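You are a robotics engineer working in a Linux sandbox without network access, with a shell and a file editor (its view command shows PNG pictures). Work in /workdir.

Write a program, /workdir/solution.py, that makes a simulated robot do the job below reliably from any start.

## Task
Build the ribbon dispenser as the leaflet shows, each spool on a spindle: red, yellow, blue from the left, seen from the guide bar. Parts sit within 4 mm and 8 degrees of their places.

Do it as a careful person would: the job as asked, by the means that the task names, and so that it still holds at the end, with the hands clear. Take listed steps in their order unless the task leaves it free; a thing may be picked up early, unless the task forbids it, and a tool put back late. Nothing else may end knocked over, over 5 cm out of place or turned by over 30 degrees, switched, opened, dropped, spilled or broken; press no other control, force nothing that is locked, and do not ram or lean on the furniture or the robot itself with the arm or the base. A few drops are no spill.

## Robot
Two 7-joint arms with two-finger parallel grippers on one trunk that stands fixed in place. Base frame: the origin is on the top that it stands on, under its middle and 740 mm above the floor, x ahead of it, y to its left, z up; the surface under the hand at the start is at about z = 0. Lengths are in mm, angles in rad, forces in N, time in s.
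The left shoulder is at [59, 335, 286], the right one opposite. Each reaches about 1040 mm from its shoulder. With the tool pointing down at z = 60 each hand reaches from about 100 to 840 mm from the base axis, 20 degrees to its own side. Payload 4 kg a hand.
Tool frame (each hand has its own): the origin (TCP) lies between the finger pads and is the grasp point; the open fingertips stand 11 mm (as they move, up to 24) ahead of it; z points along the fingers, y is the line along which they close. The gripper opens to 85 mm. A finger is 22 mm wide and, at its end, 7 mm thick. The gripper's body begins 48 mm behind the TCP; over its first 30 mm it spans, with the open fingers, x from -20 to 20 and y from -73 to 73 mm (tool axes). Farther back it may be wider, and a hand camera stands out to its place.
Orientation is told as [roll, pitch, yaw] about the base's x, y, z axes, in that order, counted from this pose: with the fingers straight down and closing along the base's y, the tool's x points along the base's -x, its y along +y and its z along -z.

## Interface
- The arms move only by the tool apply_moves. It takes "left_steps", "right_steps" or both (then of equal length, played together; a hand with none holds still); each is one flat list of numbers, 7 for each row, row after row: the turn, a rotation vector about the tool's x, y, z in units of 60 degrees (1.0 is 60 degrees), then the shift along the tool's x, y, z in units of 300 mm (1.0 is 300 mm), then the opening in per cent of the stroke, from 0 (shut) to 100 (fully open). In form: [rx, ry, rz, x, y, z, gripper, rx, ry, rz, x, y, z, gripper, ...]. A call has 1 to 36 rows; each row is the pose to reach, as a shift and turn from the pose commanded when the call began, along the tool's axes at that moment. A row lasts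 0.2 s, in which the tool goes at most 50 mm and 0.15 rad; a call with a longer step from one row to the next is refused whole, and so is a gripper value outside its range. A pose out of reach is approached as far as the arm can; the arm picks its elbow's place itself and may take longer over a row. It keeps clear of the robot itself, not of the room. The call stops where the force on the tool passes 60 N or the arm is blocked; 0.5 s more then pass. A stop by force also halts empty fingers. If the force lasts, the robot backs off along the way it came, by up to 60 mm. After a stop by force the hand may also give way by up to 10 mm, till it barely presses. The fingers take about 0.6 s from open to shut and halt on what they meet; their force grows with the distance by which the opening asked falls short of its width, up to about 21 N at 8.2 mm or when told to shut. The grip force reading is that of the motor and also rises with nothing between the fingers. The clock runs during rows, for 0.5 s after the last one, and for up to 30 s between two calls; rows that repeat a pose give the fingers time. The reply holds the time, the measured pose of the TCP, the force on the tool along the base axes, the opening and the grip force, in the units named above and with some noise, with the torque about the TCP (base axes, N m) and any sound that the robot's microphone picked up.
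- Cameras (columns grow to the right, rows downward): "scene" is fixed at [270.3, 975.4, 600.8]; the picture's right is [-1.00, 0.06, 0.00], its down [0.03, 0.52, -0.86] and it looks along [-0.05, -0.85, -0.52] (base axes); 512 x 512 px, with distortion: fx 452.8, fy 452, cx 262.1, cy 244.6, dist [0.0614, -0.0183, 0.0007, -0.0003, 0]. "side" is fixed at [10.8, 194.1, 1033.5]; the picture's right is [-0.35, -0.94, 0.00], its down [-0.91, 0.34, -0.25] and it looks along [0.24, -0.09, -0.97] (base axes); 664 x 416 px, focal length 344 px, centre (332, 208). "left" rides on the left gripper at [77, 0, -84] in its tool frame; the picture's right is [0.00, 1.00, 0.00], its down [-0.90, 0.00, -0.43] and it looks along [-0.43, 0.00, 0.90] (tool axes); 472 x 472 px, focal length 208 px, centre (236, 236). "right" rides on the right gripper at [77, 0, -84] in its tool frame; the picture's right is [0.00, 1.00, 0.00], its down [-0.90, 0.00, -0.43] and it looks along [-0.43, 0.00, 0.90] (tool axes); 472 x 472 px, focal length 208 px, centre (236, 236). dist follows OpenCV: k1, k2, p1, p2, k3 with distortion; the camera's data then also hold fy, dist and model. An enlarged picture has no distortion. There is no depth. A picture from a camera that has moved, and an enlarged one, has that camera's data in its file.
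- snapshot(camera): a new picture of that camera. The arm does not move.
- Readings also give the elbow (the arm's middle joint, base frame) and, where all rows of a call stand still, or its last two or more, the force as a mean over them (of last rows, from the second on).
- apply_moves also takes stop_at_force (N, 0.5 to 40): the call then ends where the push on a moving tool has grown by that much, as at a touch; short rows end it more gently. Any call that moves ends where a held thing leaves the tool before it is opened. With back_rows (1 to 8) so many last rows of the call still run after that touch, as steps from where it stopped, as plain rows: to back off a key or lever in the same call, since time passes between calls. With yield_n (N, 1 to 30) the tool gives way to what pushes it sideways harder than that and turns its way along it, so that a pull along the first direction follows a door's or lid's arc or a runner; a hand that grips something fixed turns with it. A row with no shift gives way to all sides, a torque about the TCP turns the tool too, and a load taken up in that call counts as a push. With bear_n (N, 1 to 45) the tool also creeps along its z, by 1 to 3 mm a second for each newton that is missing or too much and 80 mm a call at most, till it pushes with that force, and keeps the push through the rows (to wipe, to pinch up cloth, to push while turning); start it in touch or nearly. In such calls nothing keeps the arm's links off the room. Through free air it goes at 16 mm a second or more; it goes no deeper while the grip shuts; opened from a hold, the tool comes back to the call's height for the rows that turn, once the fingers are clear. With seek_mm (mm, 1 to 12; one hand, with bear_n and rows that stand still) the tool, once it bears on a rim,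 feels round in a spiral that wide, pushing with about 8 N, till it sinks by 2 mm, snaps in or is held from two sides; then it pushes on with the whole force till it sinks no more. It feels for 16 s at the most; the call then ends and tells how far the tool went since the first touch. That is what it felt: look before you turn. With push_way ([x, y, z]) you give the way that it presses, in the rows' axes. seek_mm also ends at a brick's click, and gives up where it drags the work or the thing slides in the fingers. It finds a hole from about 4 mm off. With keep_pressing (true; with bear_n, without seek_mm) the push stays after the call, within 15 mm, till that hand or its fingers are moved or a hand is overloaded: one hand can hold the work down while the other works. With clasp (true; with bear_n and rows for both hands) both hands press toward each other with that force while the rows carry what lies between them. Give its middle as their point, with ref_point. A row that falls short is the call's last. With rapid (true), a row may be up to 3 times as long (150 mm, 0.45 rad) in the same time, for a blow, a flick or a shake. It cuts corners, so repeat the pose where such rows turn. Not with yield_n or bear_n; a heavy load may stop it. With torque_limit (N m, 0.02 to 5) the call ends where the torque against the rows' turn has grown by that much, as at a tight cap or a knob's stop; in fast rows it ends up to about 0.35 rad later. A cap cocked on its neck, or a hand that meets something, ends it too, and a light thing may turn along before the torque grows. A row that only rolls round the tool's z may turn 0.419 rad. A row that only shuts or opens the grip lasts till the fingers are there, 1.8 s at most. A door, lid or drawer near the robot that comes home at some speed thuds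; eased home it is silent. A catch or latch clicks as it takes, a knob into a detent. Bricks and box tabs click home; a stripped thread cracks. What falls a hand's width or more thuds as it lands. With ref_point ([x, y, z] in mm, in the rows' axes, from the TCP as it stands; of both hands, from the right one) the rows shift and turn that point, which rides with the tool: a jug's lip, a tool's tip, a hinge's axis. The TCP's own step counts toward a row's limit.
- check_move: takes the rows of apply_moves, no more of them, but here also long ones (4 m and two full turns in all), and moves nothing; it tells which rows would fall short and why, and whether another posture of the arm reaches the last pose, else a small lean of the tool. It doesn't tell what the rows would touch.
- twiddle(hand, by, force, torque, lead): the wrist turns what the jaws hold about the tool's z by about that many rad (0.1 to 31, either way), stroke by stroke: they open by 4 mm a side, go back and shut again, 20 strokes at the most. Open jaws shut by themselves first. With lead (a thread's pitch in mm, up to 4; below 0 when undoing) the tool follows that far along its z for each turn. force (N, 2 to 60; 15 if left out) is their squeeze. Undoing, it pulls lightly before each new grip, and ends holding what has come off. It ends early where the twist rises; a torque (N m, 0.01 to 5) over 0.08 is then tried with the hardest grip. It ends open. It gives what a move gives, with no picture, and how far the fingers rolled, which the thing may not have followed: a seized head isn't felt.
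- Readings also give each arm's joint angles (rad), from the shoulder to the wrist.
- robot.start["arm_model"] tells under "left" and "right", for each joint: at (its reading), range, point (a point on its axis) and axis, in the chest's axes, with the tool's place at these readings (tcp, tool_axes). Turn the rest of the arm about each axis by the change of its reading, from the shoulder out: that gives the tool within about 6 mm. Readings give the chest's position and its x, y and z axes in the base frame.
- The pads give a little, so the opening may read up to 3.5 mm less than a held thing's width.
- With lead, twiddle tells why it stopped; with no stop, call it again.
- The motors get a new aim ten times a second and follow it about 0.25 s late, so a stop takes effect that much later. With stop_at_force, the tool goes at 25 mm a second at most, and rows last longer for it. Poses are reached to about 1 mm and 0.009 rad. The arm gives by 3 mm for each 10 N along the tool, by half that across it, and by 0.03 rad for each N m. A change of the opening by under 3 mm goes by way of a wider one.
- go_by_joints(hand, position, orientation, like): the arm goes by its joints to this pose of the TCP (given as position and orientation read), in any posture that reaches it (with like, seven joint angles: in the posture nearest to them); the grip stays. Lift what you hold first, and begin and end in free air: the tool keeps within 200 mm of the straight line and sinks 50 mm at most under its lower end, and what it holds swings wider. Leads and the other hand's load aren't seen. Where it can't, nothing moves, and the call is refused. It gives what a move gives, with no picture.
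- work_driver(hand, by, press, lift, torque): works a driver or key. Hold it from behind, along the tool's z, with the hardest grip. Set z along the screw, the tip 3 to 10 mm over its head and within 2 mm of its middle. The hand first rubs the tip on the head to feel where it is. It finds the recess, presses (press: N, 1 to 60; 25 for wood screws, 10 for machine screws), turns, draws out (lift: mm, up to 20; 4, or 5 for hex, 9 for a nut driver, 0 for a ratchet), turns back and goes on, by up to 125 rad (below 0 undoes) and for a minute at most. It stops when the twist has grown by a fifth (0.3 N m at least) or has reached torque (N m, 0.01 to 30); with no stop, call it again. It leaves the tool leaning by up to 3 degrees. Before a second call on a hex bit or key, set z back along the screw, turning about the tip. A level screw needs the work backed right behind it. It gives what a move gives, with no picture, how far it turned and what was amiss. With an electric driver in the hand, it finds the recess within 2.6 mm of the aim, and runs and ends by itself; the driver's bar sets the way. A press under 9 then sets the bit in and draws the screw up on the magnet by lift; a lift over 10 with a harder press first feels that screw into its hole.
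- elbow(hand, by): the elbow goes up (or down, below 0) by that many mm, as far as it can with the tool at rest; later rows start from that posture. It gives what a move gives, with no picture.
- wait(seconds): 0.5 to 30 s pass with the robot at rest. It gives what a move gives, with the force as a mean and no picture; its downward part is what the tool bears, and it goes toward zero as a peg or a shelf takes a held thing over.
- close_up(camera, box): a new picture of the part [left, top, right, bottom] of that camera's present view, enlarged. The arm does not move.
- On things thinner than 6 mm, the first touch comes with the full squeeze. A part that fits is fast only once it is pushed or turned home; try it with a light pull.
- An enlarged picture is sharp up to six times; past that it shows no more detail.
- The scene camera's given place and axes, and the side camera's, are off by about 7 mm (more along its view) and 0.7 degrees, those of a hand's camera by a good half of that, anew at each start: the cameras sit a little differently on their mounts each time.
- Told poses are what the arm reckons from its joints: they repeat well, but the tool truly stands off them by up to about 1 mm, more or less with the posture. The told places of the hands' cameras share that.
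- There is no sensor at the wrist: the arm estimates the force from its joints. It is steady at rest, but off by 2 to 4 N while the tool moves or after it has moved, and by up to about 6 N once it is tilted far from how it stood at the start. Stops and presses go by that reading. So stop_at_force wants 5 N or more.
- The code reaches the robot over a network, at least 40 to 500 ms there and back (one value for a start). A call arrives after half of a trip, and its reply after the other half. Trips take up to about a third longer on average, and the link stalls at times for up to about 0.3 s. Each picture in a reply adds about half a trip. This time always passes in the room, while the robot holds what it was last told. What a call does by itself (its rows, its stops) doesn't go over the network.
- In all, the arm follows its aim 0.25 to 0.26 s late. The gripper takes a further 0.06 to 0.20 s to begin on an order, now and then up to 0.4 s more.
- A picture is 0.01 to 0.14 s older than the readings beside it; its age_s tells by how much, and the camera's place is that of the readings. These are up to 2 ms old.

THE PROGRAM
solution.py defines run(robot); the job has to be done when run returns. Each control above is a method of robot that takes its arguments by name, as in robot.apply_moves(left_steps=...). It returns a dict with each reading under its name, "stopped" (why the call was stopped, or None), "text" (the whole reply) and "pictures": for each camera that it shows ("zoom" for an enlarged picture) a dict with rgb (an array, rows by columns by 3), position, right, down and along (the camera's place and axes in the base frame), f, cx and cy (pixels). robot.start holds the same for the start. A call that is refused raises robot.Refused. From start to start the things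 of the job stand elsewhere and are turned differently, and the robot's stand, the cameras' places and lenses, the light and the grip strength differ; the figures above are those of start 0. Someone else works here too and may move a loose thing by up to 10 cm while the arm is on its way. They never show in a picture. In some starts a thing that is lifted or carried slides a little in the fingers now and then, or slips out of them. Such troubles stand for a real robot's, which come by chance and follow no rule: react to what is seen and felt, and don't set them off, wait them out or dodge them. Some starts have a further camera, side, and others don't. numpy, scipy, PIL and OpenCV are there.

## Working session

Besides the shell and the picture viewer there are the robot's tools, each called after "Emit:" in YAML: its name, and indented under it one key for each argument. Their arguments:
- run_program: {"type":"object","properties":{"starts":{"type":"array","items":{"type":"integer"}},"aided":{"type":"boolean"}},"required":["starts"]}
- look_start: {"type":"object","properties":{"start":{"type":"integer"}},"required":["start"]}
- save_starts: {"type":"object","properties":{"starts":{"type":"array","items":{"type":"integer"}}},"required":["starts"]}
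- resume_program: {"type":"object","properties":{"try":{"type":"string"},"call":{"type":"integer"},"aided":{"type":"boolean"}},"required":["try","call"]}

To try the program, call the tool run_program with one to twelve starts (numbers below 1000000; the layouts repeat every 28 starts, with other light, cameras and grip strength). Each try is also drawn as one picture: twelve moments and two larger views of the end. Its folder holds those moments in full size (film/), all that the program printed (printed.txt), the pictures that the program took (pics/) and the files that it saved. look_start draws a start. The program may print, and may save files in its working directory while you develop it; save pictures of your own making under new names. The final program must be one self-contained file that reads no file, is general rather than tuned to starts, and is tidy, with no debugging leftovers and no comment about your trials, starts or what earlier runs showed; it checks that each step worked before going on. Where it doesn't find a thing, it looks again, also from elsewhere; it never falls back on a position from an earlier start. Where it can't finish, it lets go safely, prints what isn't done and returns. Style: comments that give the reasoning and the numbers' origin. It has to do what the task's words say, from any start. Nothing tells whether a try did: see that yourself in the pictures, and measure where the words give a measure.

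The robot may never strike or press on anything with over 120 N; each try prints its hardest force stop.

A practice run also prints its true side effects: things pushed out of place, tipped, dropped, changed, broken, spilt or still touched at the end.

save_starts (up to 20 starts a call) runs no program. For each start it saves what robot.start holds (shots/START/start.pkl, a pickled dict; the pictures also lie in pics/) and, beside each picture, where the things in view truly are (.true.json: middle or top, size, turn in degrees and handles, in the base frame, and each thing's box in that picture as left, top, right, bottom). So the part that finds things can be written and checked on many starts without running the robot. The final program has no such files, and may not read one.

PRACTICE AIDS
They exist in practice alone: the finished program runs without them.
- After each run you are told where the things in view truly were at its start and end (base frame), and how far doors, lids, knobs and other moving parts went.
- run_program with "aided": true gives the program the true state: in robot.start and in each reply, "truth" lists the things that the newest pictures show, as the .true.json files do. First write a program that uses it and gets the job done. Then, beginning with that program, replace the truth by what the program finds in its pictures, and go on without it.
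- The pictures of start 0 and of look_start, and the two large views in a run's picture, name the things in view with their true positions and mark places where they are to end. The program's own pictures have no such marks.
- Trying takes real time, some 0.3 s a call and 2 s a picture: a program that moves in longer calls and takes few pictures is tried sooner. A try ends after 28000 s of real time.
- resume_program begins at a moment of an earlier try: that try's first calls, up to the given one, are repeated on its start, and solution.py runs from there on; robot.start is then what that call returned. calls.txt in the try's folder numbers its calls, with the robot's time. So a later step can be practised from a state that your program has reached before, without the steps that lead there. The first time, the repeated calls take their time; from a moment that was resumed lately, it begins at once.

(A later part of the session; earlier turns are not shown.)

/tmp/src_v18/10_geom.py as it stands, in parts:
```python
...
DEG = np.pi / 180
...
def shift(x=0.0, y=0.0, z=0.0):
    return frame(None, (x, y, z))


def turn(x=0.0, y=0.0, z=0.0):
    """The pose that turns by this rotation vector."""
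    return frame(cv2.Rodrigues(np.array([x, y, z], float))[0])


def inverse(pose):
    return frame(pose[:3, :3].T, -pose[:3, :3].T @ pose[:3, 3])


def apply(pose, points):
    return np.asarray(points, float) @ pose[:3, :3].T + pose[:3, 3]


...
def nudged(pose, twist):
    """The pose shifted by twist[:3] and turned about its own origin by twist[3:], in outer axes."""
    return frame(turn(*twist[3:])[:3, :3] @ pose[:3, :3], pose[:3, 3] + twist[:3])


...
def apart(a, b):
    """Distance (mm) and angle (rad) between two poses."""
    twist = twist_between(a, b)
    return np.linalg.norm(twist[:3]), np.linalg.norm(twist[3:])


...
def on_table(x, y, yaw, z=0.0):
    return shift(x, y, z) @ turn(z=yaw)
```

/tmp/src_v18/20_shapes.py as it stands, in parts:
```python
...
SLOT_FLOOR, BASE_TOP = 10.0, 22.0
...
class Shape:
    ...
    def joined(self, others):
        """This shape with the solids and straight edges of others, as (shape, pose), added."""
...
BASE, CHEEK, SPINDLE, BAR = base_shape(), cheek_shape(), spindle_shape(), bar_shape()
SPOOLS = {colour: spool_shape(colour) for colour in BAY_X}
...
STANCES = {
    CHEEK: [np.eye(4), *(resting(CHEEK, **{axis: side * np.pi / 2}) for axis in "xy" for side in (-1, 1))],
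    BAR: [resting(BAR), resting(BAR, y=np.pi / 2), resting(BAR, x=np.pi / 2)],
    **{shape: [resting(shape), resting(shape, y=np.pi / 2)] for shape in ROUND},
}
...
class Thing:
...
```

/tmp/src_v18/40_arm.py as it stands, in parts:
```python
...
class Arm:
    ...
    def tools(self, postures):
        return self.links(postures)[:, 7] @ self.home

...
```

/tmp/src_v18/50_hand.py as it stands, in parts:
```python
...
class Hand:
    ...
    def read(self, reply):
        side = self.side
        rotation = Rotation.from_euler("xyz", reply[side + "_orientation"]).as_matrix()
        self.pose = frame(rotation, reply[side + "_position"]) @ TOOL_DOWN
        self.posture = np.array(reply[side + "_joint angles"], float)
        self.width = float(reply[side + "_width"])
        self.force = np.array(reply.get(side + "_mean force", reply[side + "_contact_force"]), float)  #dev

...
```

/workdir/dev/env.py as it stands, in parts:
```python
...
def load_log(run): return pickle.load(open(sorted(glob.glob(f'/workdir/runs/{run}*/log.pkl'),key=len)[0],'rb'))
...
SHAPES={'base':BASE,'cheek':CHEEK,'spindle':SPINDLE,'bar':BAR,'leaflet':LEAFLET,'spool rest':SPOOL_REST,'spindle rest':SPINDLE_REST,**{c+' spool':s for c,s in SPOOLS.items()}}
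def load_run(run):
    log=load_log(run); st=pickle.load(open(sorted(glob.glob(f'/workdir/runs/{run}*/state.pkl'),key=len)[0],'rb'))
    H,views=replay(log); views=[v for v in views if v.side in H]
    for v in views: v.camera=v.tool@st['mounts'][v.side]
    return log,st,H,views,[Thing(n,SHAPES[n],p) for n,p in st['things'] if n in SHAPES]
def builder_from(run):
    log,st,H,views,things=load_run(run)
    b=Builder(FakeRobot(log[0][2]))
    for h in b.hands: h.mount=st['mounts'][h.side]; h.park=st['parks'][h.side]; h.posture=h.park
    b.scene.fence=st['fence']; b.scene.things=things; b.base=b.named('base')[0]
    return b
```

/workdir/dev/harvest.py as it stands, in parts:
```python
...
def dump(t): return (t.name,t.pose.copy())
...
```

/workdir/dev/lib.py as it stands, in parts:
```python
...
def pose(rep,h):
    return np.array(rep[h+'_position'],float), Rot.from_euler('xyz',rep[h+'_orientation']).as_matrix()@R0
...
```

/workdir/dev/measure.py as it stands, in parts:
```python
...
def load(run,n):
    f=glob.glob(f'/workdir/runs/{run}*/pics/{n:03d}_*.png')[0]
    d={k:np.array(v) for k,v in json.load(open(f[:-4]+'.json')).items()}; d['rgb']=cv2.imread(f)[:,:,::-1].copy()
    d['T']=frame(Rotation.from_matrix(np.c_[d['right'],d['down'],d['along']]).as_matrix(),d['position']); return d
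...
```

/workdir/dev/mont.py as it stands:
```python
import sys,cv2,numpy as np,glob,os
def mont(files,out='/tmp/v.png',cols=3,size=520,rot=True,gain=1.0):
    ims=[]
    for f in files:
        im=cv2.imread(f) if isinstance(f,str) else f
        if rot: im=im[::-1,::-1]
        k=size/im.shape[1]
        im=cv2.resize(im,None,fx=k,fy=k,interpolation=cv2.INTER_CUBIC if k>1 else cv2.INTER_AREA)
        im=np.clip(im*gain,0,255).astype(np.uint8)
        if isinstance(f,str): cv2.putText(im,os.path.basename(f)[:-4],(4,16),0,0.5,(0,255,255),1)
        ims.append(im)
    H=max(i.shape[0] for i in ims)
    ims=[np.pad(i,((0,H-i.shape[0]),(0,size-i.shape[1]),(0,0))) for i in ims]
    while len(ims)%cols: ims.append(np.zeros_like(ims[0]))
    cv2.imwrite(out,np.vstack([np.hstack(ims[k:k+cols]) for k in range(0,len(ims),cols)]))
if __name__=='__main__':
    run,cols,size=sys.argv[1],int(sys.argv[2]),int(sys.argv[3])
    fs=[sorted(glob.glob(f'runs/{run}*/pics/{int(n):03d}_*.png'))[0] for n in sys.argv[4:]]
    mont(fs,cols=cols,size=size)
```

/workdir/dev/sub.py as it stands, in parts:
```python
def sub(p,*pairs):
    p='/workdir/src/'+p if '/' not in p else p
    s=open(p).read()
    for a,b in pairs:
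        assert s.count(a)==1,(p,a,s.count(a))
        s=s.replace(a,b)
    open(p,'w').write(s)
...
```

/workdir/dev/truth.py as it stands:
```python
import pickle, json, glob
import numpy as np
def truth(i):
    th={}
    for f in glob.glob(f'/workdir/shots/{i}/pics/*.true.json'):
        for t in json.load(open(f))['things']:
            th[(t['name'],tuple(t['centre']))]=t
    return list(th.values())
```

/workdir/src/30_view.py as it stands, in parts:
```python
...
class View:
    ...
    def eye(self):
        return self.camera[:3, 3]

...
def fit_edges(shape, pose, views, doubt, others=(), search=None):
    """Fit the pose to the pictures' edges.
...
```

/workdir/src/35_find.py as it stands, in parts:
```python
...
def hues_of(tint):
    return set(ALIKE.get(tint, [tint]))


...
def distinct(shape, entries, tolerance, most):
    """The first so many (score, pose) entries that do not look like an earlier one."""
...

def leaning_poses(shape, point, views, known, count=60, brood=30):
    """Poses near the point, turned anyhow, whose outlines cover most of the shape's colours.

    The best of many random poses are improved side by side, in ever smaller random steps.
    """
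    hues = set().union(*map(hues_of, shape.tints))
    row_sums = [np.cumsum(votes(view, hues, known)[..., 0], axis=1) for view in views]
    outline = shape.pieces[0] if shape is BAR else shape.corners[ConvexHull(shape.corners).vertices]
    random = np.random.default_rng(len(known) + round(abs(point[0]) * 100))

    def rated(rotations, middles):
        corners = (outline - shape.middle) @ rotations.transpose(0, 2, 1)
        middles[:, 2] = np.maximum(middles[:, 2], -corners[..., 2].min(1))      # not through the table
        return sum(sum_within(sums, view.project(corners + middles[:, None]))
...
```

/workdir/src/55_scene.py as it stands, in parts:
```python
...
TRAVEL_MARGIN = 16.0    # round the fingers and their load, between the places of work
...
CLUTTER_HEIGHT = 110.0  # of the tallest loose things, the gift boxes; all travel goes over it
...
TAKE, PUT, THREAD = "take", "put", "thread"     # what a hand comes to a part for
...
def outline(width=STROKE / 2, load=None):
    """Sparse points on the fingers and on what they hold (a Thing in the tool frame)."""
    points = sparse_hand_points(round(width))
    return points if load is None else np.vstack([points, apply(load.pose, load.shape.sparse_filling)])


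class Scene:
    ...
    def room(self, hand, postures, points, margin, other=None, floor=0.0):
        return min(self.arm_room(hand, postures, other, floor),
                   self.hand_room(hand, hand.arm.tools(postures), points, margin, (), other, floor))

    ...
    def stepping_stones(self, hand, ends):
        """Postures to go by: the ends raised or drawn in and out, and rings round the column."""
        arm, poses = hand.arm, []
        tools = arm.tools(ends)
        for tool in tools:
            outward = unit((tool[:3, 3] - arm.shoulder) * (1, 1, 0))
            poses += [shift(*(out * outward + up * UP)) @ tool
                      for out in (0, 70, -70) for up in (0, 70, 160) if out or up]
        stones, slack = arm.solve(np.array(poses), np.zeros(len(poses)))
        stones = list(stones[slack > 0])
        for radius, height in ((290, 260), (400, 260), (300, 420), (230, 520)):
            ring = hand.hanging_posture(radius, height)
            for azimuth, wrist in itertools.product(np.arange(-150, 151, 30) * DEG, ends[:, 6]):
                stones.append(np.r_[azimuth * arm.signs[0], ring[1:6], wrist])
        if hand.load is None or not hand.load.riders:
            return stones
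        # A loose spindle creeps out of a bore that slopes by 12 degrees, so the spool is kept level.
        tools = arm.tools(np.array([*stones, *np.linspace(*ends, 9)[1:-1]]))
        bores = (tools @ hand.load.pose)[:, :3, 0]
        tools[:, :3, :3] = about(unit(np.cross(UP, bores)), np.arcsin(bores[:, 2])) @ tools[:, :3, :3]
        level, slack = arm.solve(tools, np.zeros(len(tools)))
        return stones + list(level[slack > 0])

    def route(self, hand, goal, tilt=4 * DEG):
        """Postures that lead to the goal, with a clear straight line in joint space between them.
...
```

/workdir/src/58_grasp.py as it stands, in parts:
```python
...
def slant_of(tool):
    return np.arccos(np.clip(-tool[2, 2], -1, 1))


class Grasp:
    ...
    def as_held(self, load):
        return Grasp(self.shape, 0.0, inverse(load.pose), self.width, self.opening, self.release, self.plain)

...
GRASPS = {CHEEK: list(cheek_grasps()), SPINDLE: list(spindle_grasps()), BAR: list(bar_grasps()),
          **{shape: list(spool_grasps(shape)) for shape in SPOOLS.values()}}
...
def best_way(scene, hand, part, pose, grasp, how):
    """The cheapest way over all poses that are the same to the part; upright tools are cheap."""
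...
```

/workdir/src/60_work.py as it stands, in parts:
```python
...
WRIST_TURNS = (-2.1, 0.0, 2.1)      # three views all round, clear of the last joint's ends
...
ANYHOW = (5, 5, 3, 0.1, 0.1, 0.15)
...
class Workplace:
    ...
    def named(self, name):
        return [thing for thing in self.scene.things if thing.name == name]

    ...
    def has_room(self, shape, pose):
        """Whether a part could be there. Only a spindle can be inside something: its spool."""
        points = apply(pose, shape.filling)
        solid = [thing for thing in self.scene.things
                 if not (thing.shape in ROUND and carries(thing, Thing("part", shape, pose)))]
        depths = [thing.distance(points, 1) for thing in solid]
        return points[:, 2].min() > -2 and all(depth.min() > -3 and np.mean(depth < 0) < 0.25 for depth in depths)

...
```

View /tmp/v.png

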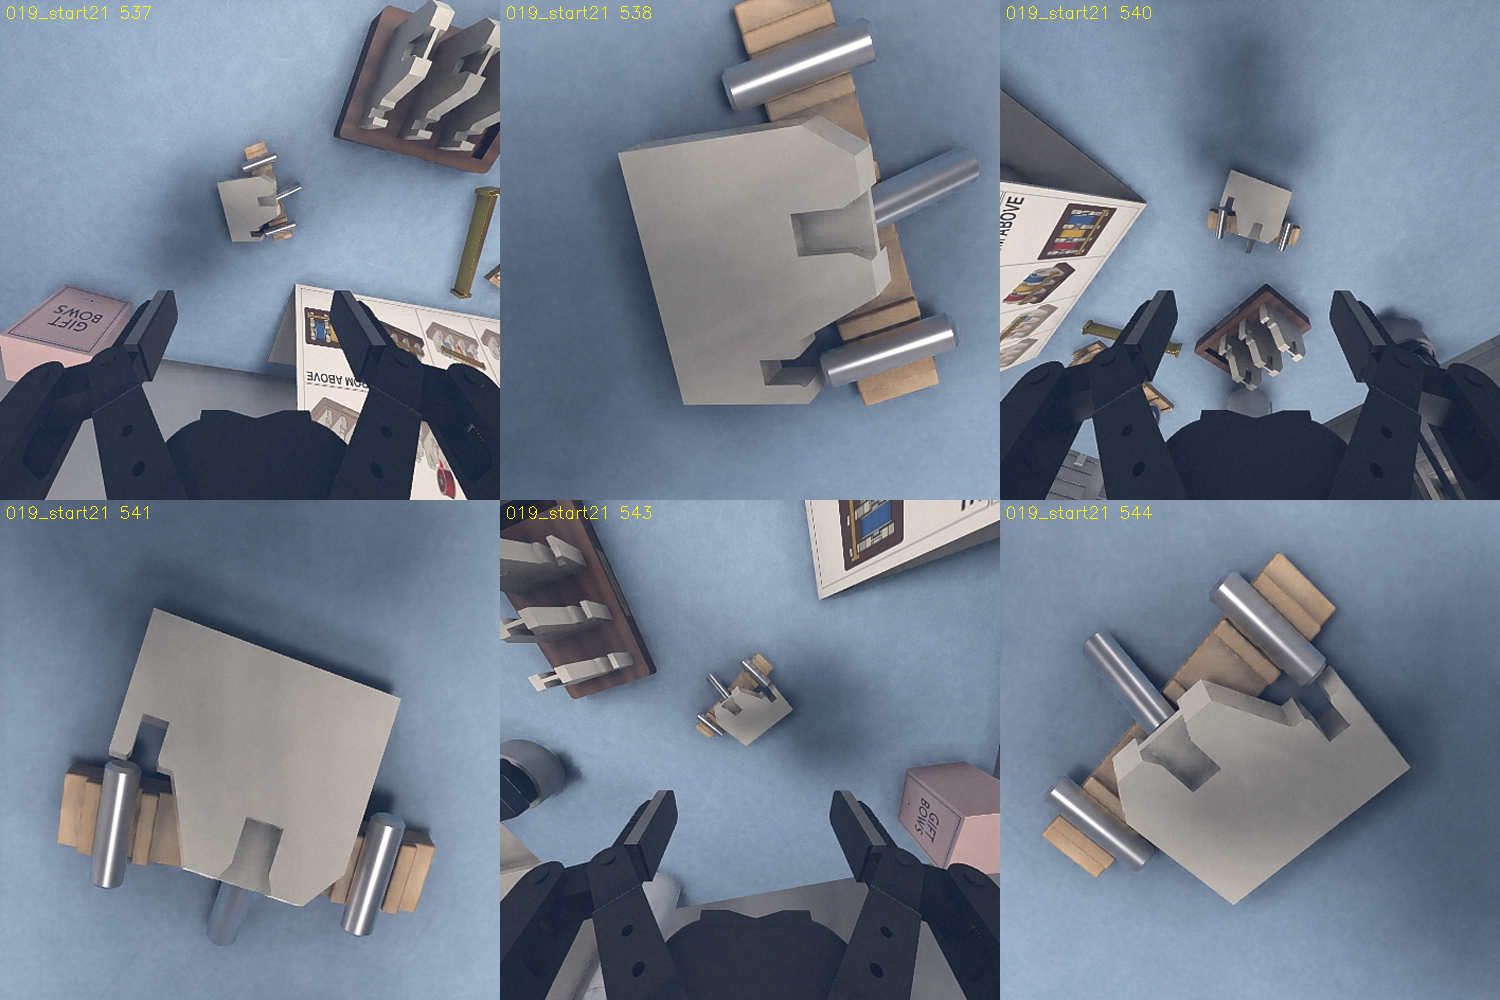

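```bash
cd /workdir; cat > dev/lean_bench.py <<'E'
exec(open('/workdir/dev/env.py').read())
VERBOSE[0]=False
import os
def scene_of(s):
    things=[]
    for n,p,pieces in s['things']:
        if n not in SHAPES: continue
        sh=SHAPES[n]
        if n=='base':
            k=(len(pieces)-len(BASE.pieces))//len(CHEEK.pieces); seats=[]
            for j in range(k):
                x=pieces[len(BASE.pieces)+j*len(CHEEK.pieces)][:,0].mean(); seats.append(shift(x,0,SLOT_FLOOR))
            sh=BASE.joined([(CHEEK,q) for q in seats]) if seats else BASE
        things.append(Thing(n,sh,p))
    return things
def harvest(run,extra={}):
    log,st,H,views,_=load_run(run); out=[]
    for s in pickle.load(open(f'/workdir/runs/{run}/snaps.pkl','rb')):
        sh=SHAPES[s['name']]
        if sh not in STANCES: continue
        if s['index'] in extra or (s['ok'] and apart(s['pose'],s['after'])[0]>4):
            vs=[v for v in views if v.index<s['index']][-6:]
            for v in vs: v.hand=None; v.blockers=[]
            out.append(dict(run=run,index=s['index'],name=s['name'],point=apply(s['pose'],sh.middle),truth=s['after'] if s['ok'] else extra[s['index']],snap=s,views=vs))
    pickle.dump(out,open(f'/tmp/harvest/lean_{run}.pkl','wb')); print(run,len(out))
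def cases():
    for f in sorted(glob.glob('/tmp/harvest/lean_*.pkl')):
        for c in pickle.load(open(f,'rb')):
            b=Workplace.__new__(Workplace); b.scene=Scene(); b.scene.things=scene_of(c['snap']); b.views=c['views'][0::2]; b.hands=[]
            yield c,b,c['views'][1::2]
def bench(f,reps=3,only=None):
    for c,b,en in cases():
        if only and only not in c['name']: continue
        sh=SHAPES[c['name']]; r=[]; t=time.time()
        for k in range(reps):
            fit=f(b,sh,c['point']+0.013*k,en); r.append(round(float(fit.support),2))
        print(c['run'],c['index'],c['name'],r,apply(fit.pose,sh.middle),'%.1fs'%((time.time()-t)/reps),flush=True)
if __name__=='__main__' and len(sys.argv)>1:
    if sys.argv[1]=='harvest':
        for run in sys.argv[2:]:
            run,*ex=run.split(':'); harvest(run,{int(e):None for e in (ex[0].split(',') if ex else [])})
    else: bench(Workplace.fit_anyhow,3,sys.argv[2] if len(sys.argv)>2 else None)
E
mkdir -p /tmp/harvest; python3 dev/lean_bench.py harvest 019_start19 019_start21:544,562 019_start22 019_start23 019_start24:246,255,282 019_start26; OMP_NUM_THREADS=1 python3 dev/lean_bench.py bench
```

```text
019_start19 2
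019_start21 5
019_start22 1
019_start23 4
019_start24 4
019_start26 0
019_start19 233 spindle [0.81, 0.82, 0.82] [269.6  169.05   5.56] 1.4s
019_start19 320 spindle [0.82, 0.83, 0.82] [346.85 184.73   5.84] 1.4s
019_start21 96 cheek [0.96, 0.96, 0.96] [292.09 108.02  18.75] 1.7s
019_start21 169 cheek [0.92, 0.92, 0.92] [281.21 189.95  23.44] 1.8s
019_start21 242 cheek [0.82, 0.82, 0.82] [ 329.73 -202.5    35.84] 1.6s
019_start21 544 cheek [0.93, 0.93, 0.93] [365.47  -4.25  20.77] 1.9s
019_start21 562 cheek [0.5, 0.93, 0.33] [366.72  -7.3   24.92] 1.8s
019_start22 328 red spool [0.88, 0.88, 0.88] [610.    -3.59  37.76] 2.3s
019_start23 199 red spool [0.94, 0.94, 0.94] [349.45 251.97  91.99] 2.5s
019_start23 249 red spool [0.95, 0.96, 0.96] [323.35 353.92  25.94] 2.4s
019_start23 269 spindle [0.71, 0.73, 0.74] [345.97 249.18  69.42] 1.5s
019_start23 371 red spool [0.24, 0.93, 0.92] [350.45 253.52  91.38] 2.4s
019_start24 90 cheek [0.9, 0.9, 0.9] [227.14 129.    29.13] 1.7s
019_start24 246 red spool [0.29, 0.29, 0.29] [204.25  63.26  73.89] 2.4s
019_start24 255 red spool [0.26, 0.26, 0.26] [207.77  60.05  93.47] 2.7s
019_start24 282 red spool [0.39, 0.36, 0.37] [203.24  62.1   79.88] 2.0s
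```

```bash
cd /workdir; cat > /tmp/lb.py <<'E'
import sys; sys.argv=sys.argv[:1]
exec(open('/workdir/dev/lean_bench.py').read())
def axes(n):
    k=np.arange(n)+0.5
    return [turn(z=a)@turn(y=-np.arcsin(s)) for a,s in zip(k*2.4,k/n)]
def f(self,shape,point,enlarged,n=80):
    whole, things = self.views[-len(WRIST_TURNS):], self.scene.things
    poses=leaning_poses(shape, point, whole, things)
    fits = [fit_edges(shape, pose, whole, ANYHOW, things) for pose in poses]
    if shape in SPOOLS.values():
        mid=np.median([p[:3,3] for p in poses],0)
        fits+=[fit_edges(shape, shift(*mid)@a, whole, ANYHOW, things,np.diag([8,8,14,0,0,0])[:3]) for a in axes(n)]
    fits=sorted(fits, key=lambda fit: -fit.support)
    print('   ',mid,[round(float(f.support),2) for f in fits[:10]])
    fits = [fit_edges(shape, fit.pose, enlarged, ANYHOW, things, np.diag([2, 2, 4, 0, 0, 0])[:3]) for fit in fits[:8]]
    return max(fits, key=lambda fit: fit.support if self.has_room(shape, fit.pose) else 0)
bench(f,2,'spool')
E
OMP_NUM_THREADS=1 python3 /tmp/lb.py
```

```text
    [608.88  -4.6   31.68] [0.95, 0.94, 0.94, 0.94, 0.94, 0.94, 0.94, 0.94, 0.94, 0.94]
    [609.61  -3.98  31.79] [0.95, 0.94, 0.94, 0.94, 0.94, 0.94, 0.94, 0.94, 0.93, 0.93]
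019_start22 328 red spool [0.88, 0.88] [610.    -3.59  37.76] 6.8s
    [348.09 251.68  91.09] [0.95, 0.95, 0.94, 0.94, 0.94, 0.94, 0.93, 0.93, 0.89, 0.87]
    [348.51 251.13  92.41] [0.95, 0.95, 0.94, 0.94, 0.94, 0.94, 0.94, 0.93, 0.93, 0.9]
019_start23 199 red spool [0.94, 0.94] [349.45 251.97  92.  ] 7.6s
    [323.27 356.18  28.55] [0.99, 0.98, 0.97, 0.97, 0.97, 0.97, 0.97, 0.96, 0.96, 0.96]
    [323.23 356.05  29.09] [0.99, 0.97, 0.97, 0.97, 0.97, 0.97, 0.96, 0.96, 0.96, 0.96]
019_start23 249 red spool [0.95, 0.96] [323.35 353.92  25.95] 7.7s
    [347.37 251.03  90.83] [0.94, 0.94, 0.94, 0.88, 0.76, 0.74, 0.73, 0.71, 0.68, 0.66]
    [348.09 251.5   90.25] [0.95, 0.95, 0.94, 0.94, 0.9, 0.75, 0.73, 0.71, 0.7, 0.69]
019_start23 371 red spool [0.92, 0.93] [350.47 253.55  91.4 ] 8.0s
    [205.09  64.04  72.34] [0.93, 0.73, 0.72, 0.68, 0.62, 0.62, 0.61, 0.6, 0.6, 0.6]
    [204.5   64.74  72.37] [0.72, 0.71, 0.69, 0.68, 0.62, 0.62, 0.61, 0.6, 0.6, 0.6]
019_start24 246 red spool [0.91, 0.5] [206.85  53.62  80.84] 8.3s
    [206.59  62.69  79.45] [0.93, 0.72, 0.71, 0.7, 0.69, 0.69, 0.64, 0.63, 0.62, 0.62]
    [206.87  62.22  79.82] [0.93, 0.75, 0.71, 0.69, 0.68, 0.68, 0.65, 0.63, 0.63, 0.63]
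019_start24 255 red spool [0.83, 0.82] [207.25  52.19  83.07] 8.1s
    [203.59  65.4   69.89] [0.68, 0.68, 0.67, 0.67, 0.62, 0.6, 0.59, 0.58, 0.58, 0.58]
    [203.38  64.33  71.41] [0.92, 0.71, 0.7, 0.64, 0.63, 0.6, 0.6, 0.6, 0.59, 0.58]
019_start24 282 red spool [0.49, 0.86] [206.79  52.19  82.93] 7.2s
```

```bash
cd /workdir; cat > /tmp/lb.py <<'E'
import sys; sys.argv=sys.argv[:1]
exec(open('/workdir/dev/lean_bench.py').read())
src=open('/workdir/src/35_find.py').read()
exec(src[src.index('def leaning_poses'):].replace("hues = set().union(*map(hues_of, shape.tints))","hues = hues_of(shape.colour)"))
def f(self,shape,point,enlarged,n=80):
    whole, things = self.views[-len(WRIST_TURNS):], self.scene.things
    poses=leaning_poses(shape, point, whole, things)
    fits = [fit_edges(shape, pose, whole, ANYHOW, things) for pose in poses]
    random=np.random.default_rng(round(point[0]*1000))
    hist=[]
    for _ in range(6):
        fits=[fit for fit,_ in distinct(shape,[(fit,fit.pose) for fit in sorted(fits, key=lambda fit: -fit.support)],2,8)]
        hist.append(round(float(fits[0].support),2))
        if fits[0].support>0.88: break
        fits+=[fit_edges(shape, nudged(fit.pose,random.normal(size=6)*(2,2,4,0.25,0.25,0.25)), whole, ANYHOW, things,np.diag([6,6,10,0,0,0])[:3]) for fit in fits[:5] for k in range(4)]
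    fits=sorted(fits, key=lambda fit: -fit.support)
    print('   ',np.median([p[:3,3] for p in poses],0),hist)
    fits = [fit_edges(shape, fit.pose, enlarged, ANYHOW, things, np.diag([2, 2, 4, 0, 0, 0])[:3]) for fit in fits[:5]]
    fit=max(fits, key=lambda fit: fit.support if self.has_room(shape, fit.pose) else 0)
    return fit_edges(shape,fit.pose,enlarged,ANYHOW,things)
bench(f,3)
E
OMP_NUM_THREADS=1 python3 /tmp/lb.py
```

```text
    [269.85 168.88  12.1 ] [0.84, 0.86, 0.86, 0.86, 0.86, 0.86]
    [269.68 169.08  10.7 ] [0.81, 0.84, 0.84, 0.84, 0.84, 0.85]
    [269.93 168.99  12.75] [0.84, 0.84, 0.84, 0.84, 0.84, 0.84]
019_start19 233 spindle [0.81, 0.82, 0.81] [269.6  169.06   5.56] 5.5s
    [347.94 185.48  11.86] [0.83, 0.83, 0.83, 0.83, 0.83, 0.83]
    [347.95 185.62  13.02] [0.86, 0.86, 0.86, 0.86, 0.86, 0.86]
    [347.9  185.56  12.75] [0.84, 0.84, 0.84, 0.86, 0.88]
019_start19 320 spindle [0.81, 0.83, 0.82] [346.86 184.75   5.86] 5.1s
    [295.34 110.2   23.19] [0.98]
    [295.64 109.73  17.82] [0.98]
    [290.55  97.9   25.39] [0.98]
019_start21 96 cheek [0.96, 0.96, 0.96] [292.09 108.02  18.75] 1.5s
    [291.51 182.87  19.91] [0.97]
    [291.32 186.42  19.61] [0.97]
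    [292.27 226.07  20.61] [0.97]
019_start21 169 cheek [0.92, 0.92, 0.92] [281.21 189.95  23.45] 1.7s
    [ 329.74 -205.64   32.29] [1.0]
    [ 329.8  -202.13   41.35] [1.0]
    [ 329.78 -201.66   42.93] [1.0]
019_start21 242 cheek [0.82, 0.82, 0.82] [ 329.74 -202.49   35.85] 1.5s
    [379.31 -33.67  17.17] [0.97]
    [369.31  -6.43  24.96] [0.97]
    [379.8  -34.88  15.45] [0.98]
019_start21 544 cheek [0.37, 0.34, 0.34] [367.2   -6.85  28.88] 1.6s
    [377.78 -34.16  15.45] [0.96]
    [369.46  -7.89  15.52] [0.96]
    [358.3   19.99  30.43] [0.96]
019_start21 562 cheek [0.5, 0.93, 0.35] [366.68  -7.19  24.96] 1.6s
    [608.28  -3.35  32.54] [0.93]
    [607.61  -3.56  33.56] [0.94]
    [608.71  -3.39  33.26] [0.94]
019_start22 328 red spool [0.88, 0.88, 0.88] [610.    -3.59  37.76] 2.0s
    [350.32 253.    86.4 ] [0.94]
    [350.62 252.83  86.37] [0.94]
    [350.56 252.85  85.66] [0.94]
019_start23 199 red spool [0.94, 0.93, 0.95] [349.45 251.97  92.  ] 2.1s
    [323.92 354.49  25.06] [0.98]
    [324.02 354.25  26.97] [0.98]
    [324.03 353.96  30.28] [0.98]
019_start23 249 red spool [0.95, 0.95, 0.95] [323.35 353.92  25.95] 2.0s
    [347.82 251.19  65.31] [0.85, 0.85, 0.85, 0.85, 0.86, 0.86]
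    [347.26 249.8   67.15] [0.86, 0.86, 0.86, 0.86, 0.86, 0.88]
    [347.08 249.77  65.56] [0.85, 0.88, 0.88, 0.88, 0.88, 0.88]
019_start23 269 spindle [0.52, 0.72, 0.68] [345.95 248.61  68.1 ] 5.6s
    [351.69 254.48  86.13] [0.94]
    [351.36 254.53  85.9 ] [0.94]
    [351.45 254.74  85.21] [0.94]
019_start23 371 red spool [0.92, 0.92, 0.91] [350.45 253.52  91.4 ] 2.2s
    [235.96 167.18  41.2 ] [0.97]
    [235.35 168.3   36.82] [0.98]
    [235.9  167.53  38.14] [0.98]
019_start24 90 cheek [0.9, 0.9, 0.9] [227.13 129.    29.14] 1.5s
    [207.13  55.78  75.  ] [0.93]
    [207.44  55.22  77.05] [0.94]
    [207.    55.68  75.15] [0.94]
019_start24 246 red spool [0.91, 0.92, 0.92] [206.76  52.01  82.67] 2.0s
    [206.05  55.09  78.26] [0.93]
    [206.28  54.56  74.74] [0.93]
    [206.64  55.22  77.78] [0.93]
019_start24 255 red spool [0.88, 0.8, 0.79] [207.26  52.18  83.02] 2.1s
    [206.27  55.85  77.73] [0.94]
    [206.68  56.25  77.73] [0.92]
    [206.34  55.72  78.03] [0.94]
019_start24 282 red spool [0.85, 0.86, 0.86] [206.79  52.19  82.94] 1.7s
```

```bash
cd /workdir; cat > /tmp/a21c.py <<'E'
import sys
exec(open('/workdir/dev/lean_bench.py').read())
run='019_start21'
b=builder_from(run); log=load_log(run)
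s=[s for s in pickle.load(open(f'/workdir/runs/{run}/snaps.pkl','rb')) if s['index']==544][0]
b.scene.things=scene_of(s); b.base=b.named('base')[0]; b.scene.clutter=CLUTTER_HEIGHT
for m,k,rep in log[:475]:
    if 'left_position' in rep:
        for h in b.hands: h.read(rep)
h=b.hands[0]; g=[g for g in GRASPS[CHEEK] if g.plain][28]
h.load=Thing('cheek',CHEEK,inverse(g.tool)); h.grasp=g
print(h.posture,h.pose[:3,3],slant_of(h.pose)/DEG)
for yaw in np.arange(8)*np.pi/4:
    way=best_way(b.scene,h,h.load,on_table(400,-70,yaw),g.as_held(h.load),PUT)
    if way is None: continue
    print(yaw,way.loaded_posture,h.arm.tools(way.loaded_posture[None])[0][:3,3])
    pts=outline(h.width,h.load)
    print([b.scene.room(h,p[None],pts,TRAVEL_MARGIN,floor=100) for p in (h.posture,way.loaded_posture)])
    try: print(len(b.scene.route(h,way.loaded_posture)))
    except Trouble as t: print(t)
E
python3 /tmp/a21c.py; sed -n 1,118p src/40_arm.py
```

```text
[ 1.    0.42  0.01  1.48 -0.01  1.25  2.11] [310.9 -66.  259.7] 0.28647889756544054
3.141592653589793 [ 1.19  0.89  1.25  2.12  1.38 -1.68  2.41] [400.38 -64.65 190.15]
[np.float64(20.0), np.float64(9.074144554164448)]
no clear way for the left hand
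4.71238898038469 [1.68 0.62 0.45 1.97 1.18 0.72 0.83] [394.27 -70.11 190.08]
[np.float64(20.0), np.float64(9.006095800783868)]
1
5.497787143782138 [1.3  0.93 0.   1.2  0.78 1.6  0.83] [395.94 -74.06 190.08]
[np.float64(20.0), np.float64(8.998063689144473)]
1

# ----------------------------------------------------------------------------------------------
# Arms: kinematics from robot.start["arm_model"], and balls round the links for collisions.
# ----------------------------------------------------------------------------------------------

TOOL_DOWN = frame(np.diag([-1.0, 1.0, -1.0]))       # the orientation that reads [0, 0, 0]
SWIVELS = np.array([0, 15, -15, 30, -30, 50, -50]) * DEG    # of the elbow, from straight up


def balls_along(start, end, radius):
    count = int(np.linalg.norm(np.subtract(end, start)) / radius) + 2
    return np.c_[np.linspace(start, end, count), np.full(count, radius)]


# In the tool frame: the hand camera, the box opposite it, the wrist's own sensor, the wrist.
HAND_BALLS = np.vstack([[(84, 0, -95, 22), (58, 0, -108, 12), (-43, 0, -90, 22), (-43, 0, -106, 22)],
                        balls_along((66, -30, -150), (66, 30, -150), 23),
                        balls_along((0, 0, -120), (0, 0, -270), 41)])
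# The fingers at any opening, as the other hand has to reckon with them.
FINGER_BALLS = np.vstack([balls_along((0, -50, -60), (0, 50, -60), 34), balls_along((0, -40, -5), (0, 40, -5), 34)])


def about(axis, angles):
    """Rotation matrices about one axis, or one axis for each angle."""
    return Rotation.from_rotvec(np.asarray(angles)[:, None] * axis).as_matrix()


def zyz_angles(rotations):
    """Angles about z, y, z; of the two solutions, the one with the smaller first angle."""
    first = np.arctan2(rotations[:, 1, 2], rotations[:, 0, 2])
    second = np.arccos(np.clip(rotations[:, 2, 2], -1, 1))
    third = np.arctan2(rotations[:, 2, 1], -rotations[:, 2, 0])
    flip = np.abs(first) > np.pi / 2
    return wrapped(first + flip * np.pi), np.where(flip, -second, second), wrapped(third + flip * np.pi)


def wrapped(angle):
    return (angle + np.pi) % (2 * np.pi) - np.pi


class Arm:
    """With all joints at zero the arm stands upright, its joints about z, y, z, y, z, y, z."""

    def __init__(self, model, chest):
        undo, self.points, self.axes = chest, [], []
        for axis, point, angle in zip(model["axis"], model["point"], model["at"]):
            axis, point = unit(np.array(axis, float)), np.array(point, float)
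            self.points.append(apply(undo, point))
            self.axes.append(undo[:3, :3] @ axis)
            undo = undo @ shift(*point) @ turn(*(-angle * axis)) @ shift(*-point)
        tool_axes = Rotation.from_matrix(np.array(model["tool_axes"]).T).as_matrix()
        self.home = undo @ frame(tool_axes, model["tcp"])
        self.low, self.high = np.array(model["range"]).T
        self.signs = np.sign([axis[2 - k % 2] for k, axis in enumerate(self.axes)])
        x, y = self.points[0][:2]
        self.shoulder, elbow, wrist = (np.array([x, y, self.points[k][2]]) for k in (1, 3, 5))
        self.upper, self.fore = elbow[2] - self.shoulder[2], wrist[2] - elbow[2]
        self.hand = self.home[2, 3] - wrist[2]
        side = np.array([0, 20.0, 0])
        groups = [(1, balls_along((x, y, 30), self.shoulder - 60 * UP, 47)),
                  (1, balls_along(self.shoulder - side, self.shoulder + side, 50)),
                  (3, balls_along(self.shoulder + 70 * UP, elbow - 70 * UP, 50)),
                  (4, balls_along(elbow - side, elbow + side, 51)),
                  (5, balls_along(elbow + 70 * UP, wrist - 55 * UP, 44)),
                  (6, balls_along(wrist - 0.7 * side, wrist + 0.7 * side, 41)),
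                  (7, np.c_[apply(self.home, HAND_BALLS[:, :3]), HAND_BALLS[:, 3]])]
        self.link_of = np.concatenate([np.full(len(balls), link) for link, balls in groups])
        balls = np.vstack([balls for _, balls in groups])
        self.centres, self.radii = balls[:, :3], balls[:, 3]
        self.column = np.vstack([groups[0][1], np.r_[self.shoulder, 70]])      # at any heading

    def links(self, postures):
        """For each posture, how the fixed foot and the seven links have moved from zero."""
        moved = [np.tile(np.eye(4), (len(postures), 1, 1))]
        for axis, point, angles in zip(self.axes, self.points, np.transpose(postures)):
            joint = moved[0].copy()
            joint[:, :3, :3] = about(axis, angles)
            joint[:, :3, 3] = point - joint[:, :3, :3] @ point
            moved.append(moved[-1] @ joint)
        return np.stack(moved, 1)

    def tools(self, postures):
        return self.links(postures)[:, 7] @ self.home

    def balls(self, postures):
        moved = self.links(postures)[:, self.link_of]
        return np.einsum("pbij,bj->pbi", moved[..., :3, :3], self.centres) + moved[..., :3, 3]

    def within(self, posture):
        return bool(np.all((posture > self.low + 0.02) & (posture < self.high - 0.02)))

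    def solve(self, poses, swivels):
        """Postures for the poses, and their least room to a joint's end (below 0: out of reach).

        The closed form takes the joint axes to meet. They miss by some mm, so the wrist's aim is
        corrected by what the first answer falls short.
        """
        y_axis = np.array([0.0, 1.0, 0.0])
        aim = poses[:, :3, 3] - self.hand * poses[:, :3, 2] - self.shoulder
        for _ in range(2):
            span = np.linalg.norm(aim, axis=1)
            cosine = (span ** 2 - self.upper ** 2 - self.fore ** 2) / (2 * self.upper * self.fore)
            bend = np.arccos(np.clip(cosine, -1, 1))
            lift = np.arccos(aim[:, 2] / span) - np.arctan2(self.fore * np.sin(bend),
                                                            self.upper + self.fore * np.cos(bend))
            azimuth = np.arctan2(aim[:, 1], aim[:, 0])
            facing = about(UP, azimuth)
            upper = about(unit(aim), swivels) @ facing @ about(y_axis, lift)
            first, second, third = zyz_angles(facing.transpose(0, 2, 1) @ upper)
            rest = (upper @ about(y_axis, bend)).transpose(0, 2, 1) @ poses[:, :3, :3] @ self.home[:3, :3].T
            postures = np.c_[wrapped(azimuth + first), second, third, bend,
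                             np.transpose(zyz_angles(rest))] * self.signs
            aim = aim + poses[:, :3, 3] - self.tools(postures)[:, :3, 3]
        room = np.minimum(postures - self.low, self.high - postures)
        room[:, 3] = np.minimum(room[:, 3] * 3, bend - 0.3)     # a nearly straight arm tracks badly
        room[:, 6] -= 0.25      # near its end the robot spares this joint by swinging the elbow
        return postures, room.min(1)
```

```bash
cd /workdir; cp -r src /tmp/src_v19; cat > /tmp/e.py <<'E'
exec(open('/workdir/dev/sub.py').read())
sub('55_scene.py',('''        """Postures to go by: the ends raised or drawn in and out, and rings round the column."""''',
'''        """Postures to go by: the ends raised or drawn in and out, those between, rings round the column."""'''),
('''        stones = list(stones[slack > 0])
''','''        between = np.linspace(*ends, 7)[1:-1]
        stones = [*stones[slack > 0], *between, *between - 0.3 * arm.signs * np.eye(7)[1]]      # also lifted
'''),
('''        tools = arm.tools(np.array([*stones, *np.linspace(*ends, 9)[1:-1]]))''','''        tools = arm.tools(np.array(stones))'''))
E
python3 /tmp/e.py; cat dev/sub.py; python3 /tmp/a21c.py; cat dev/kin2.py
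```

```text
def sub(p,*pairs):
    p='/workdir/src/'+p if '/' not in p else p
    s=open(p).read()
    for a,b in pairs:
        assert s.count(a)==1,(p,a,s.count(a))
        s=s.replace(a,b)
    open(p,'w').write(s)
def between(p,a,b,new):
    p='/workdir/src/'+p if '/' not in p else p
    s=open(p).read(); assert s.count(a)==1,(p,a,s.count(a)); i=s.index(a); j=s.index(b,i) if b else len(s)
    open(p,'w').write(s[:i]+new+s[j:])
[ 1.    0.42  0.01  1.48 -0.01  1.25  2.11] [310.9 -66.  259.7] 0.28647889756544054
3.141592653589793 [ 1.19  0.89  1.25  2.12  1.38 -1.68  2.41] [400.38 -64.65 190.15]
[np.float64(20.0), np.float64(9.074144554164448)]
2
4.71238898038469 [1.68 0.62 0.45 1.97 1.18 0.72 0.83] [394.27 -70.11 190.08]
[np.float64(20.0), np.float64(9.006095800783868)]
1
5.497787143782138 [1.3  0.93 0.   1.2  0.78 1.6  0.83] [395.94 -74.06 190.08]
[np.float64(20.0), np.float64(8.998063689144473)]
1
# righting test: parts lie in random stances at random free places
src=open('/workdir/dev/kin.py').read().split("if __name__")[0]; exec(src)
VERBOSE[0]=False
def setup(seed):
    r=np.random.default_rng(seed); k=seed%28; T=true_things(k); desc=[]
    names=[['cheek','bar'],['red spool','spindle'],['bar','blue spool'],['cheek','spindle']][seed%4]
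    for n in names:
        t=[u for u in T if u.name==n][0]; S=STANCES[t.shape]; lv=[3,4,3,4,1,2][r.integers(6)] if n=='cheek' else len(S)-1
        while True:
            c=T[0].pose[:2,3] if r.random()<.5 else t.pose[:2,3]
            p=on_table(*(c+r.normal(0,90,2)),r.uniform(0,6.28))@S[lv]
            pts=apply(p,t.shape.filling)
            if p[0,3]>60 and min(np.hypot(p[0,3]-59,abs(p[1,3])-335),999)>100 and all(u.distance(pts*(1,1,0)+(0,0,4)).min()>0.5 for u in T+[MAST] if u is not t): break
        t.pose=p; desc.append('%s%d%s'%(n,lv,p[:2,3].round()))
        if n=='spindle': T=[u for u in T if u.name!='spindle' or u is t]+[u for u in T if u.name=='spindle' and u is not t]
    return k,T,desc
for seed in map(int,sys.argv[1:]):
    k,T,desc=setup(seed)
    t=time.process_time(); b=make(k,T); NOTES.clear()
    try: b.build(); res='ok'
    except Hopeless as e: res='HOPELESS '+str(e)
    print(seed,res,'%.0fs'%(time.process_time()-t),desc,*b.out,[n for n in NOTES if 'TROUBLE' in n][:2],flush=True)
```

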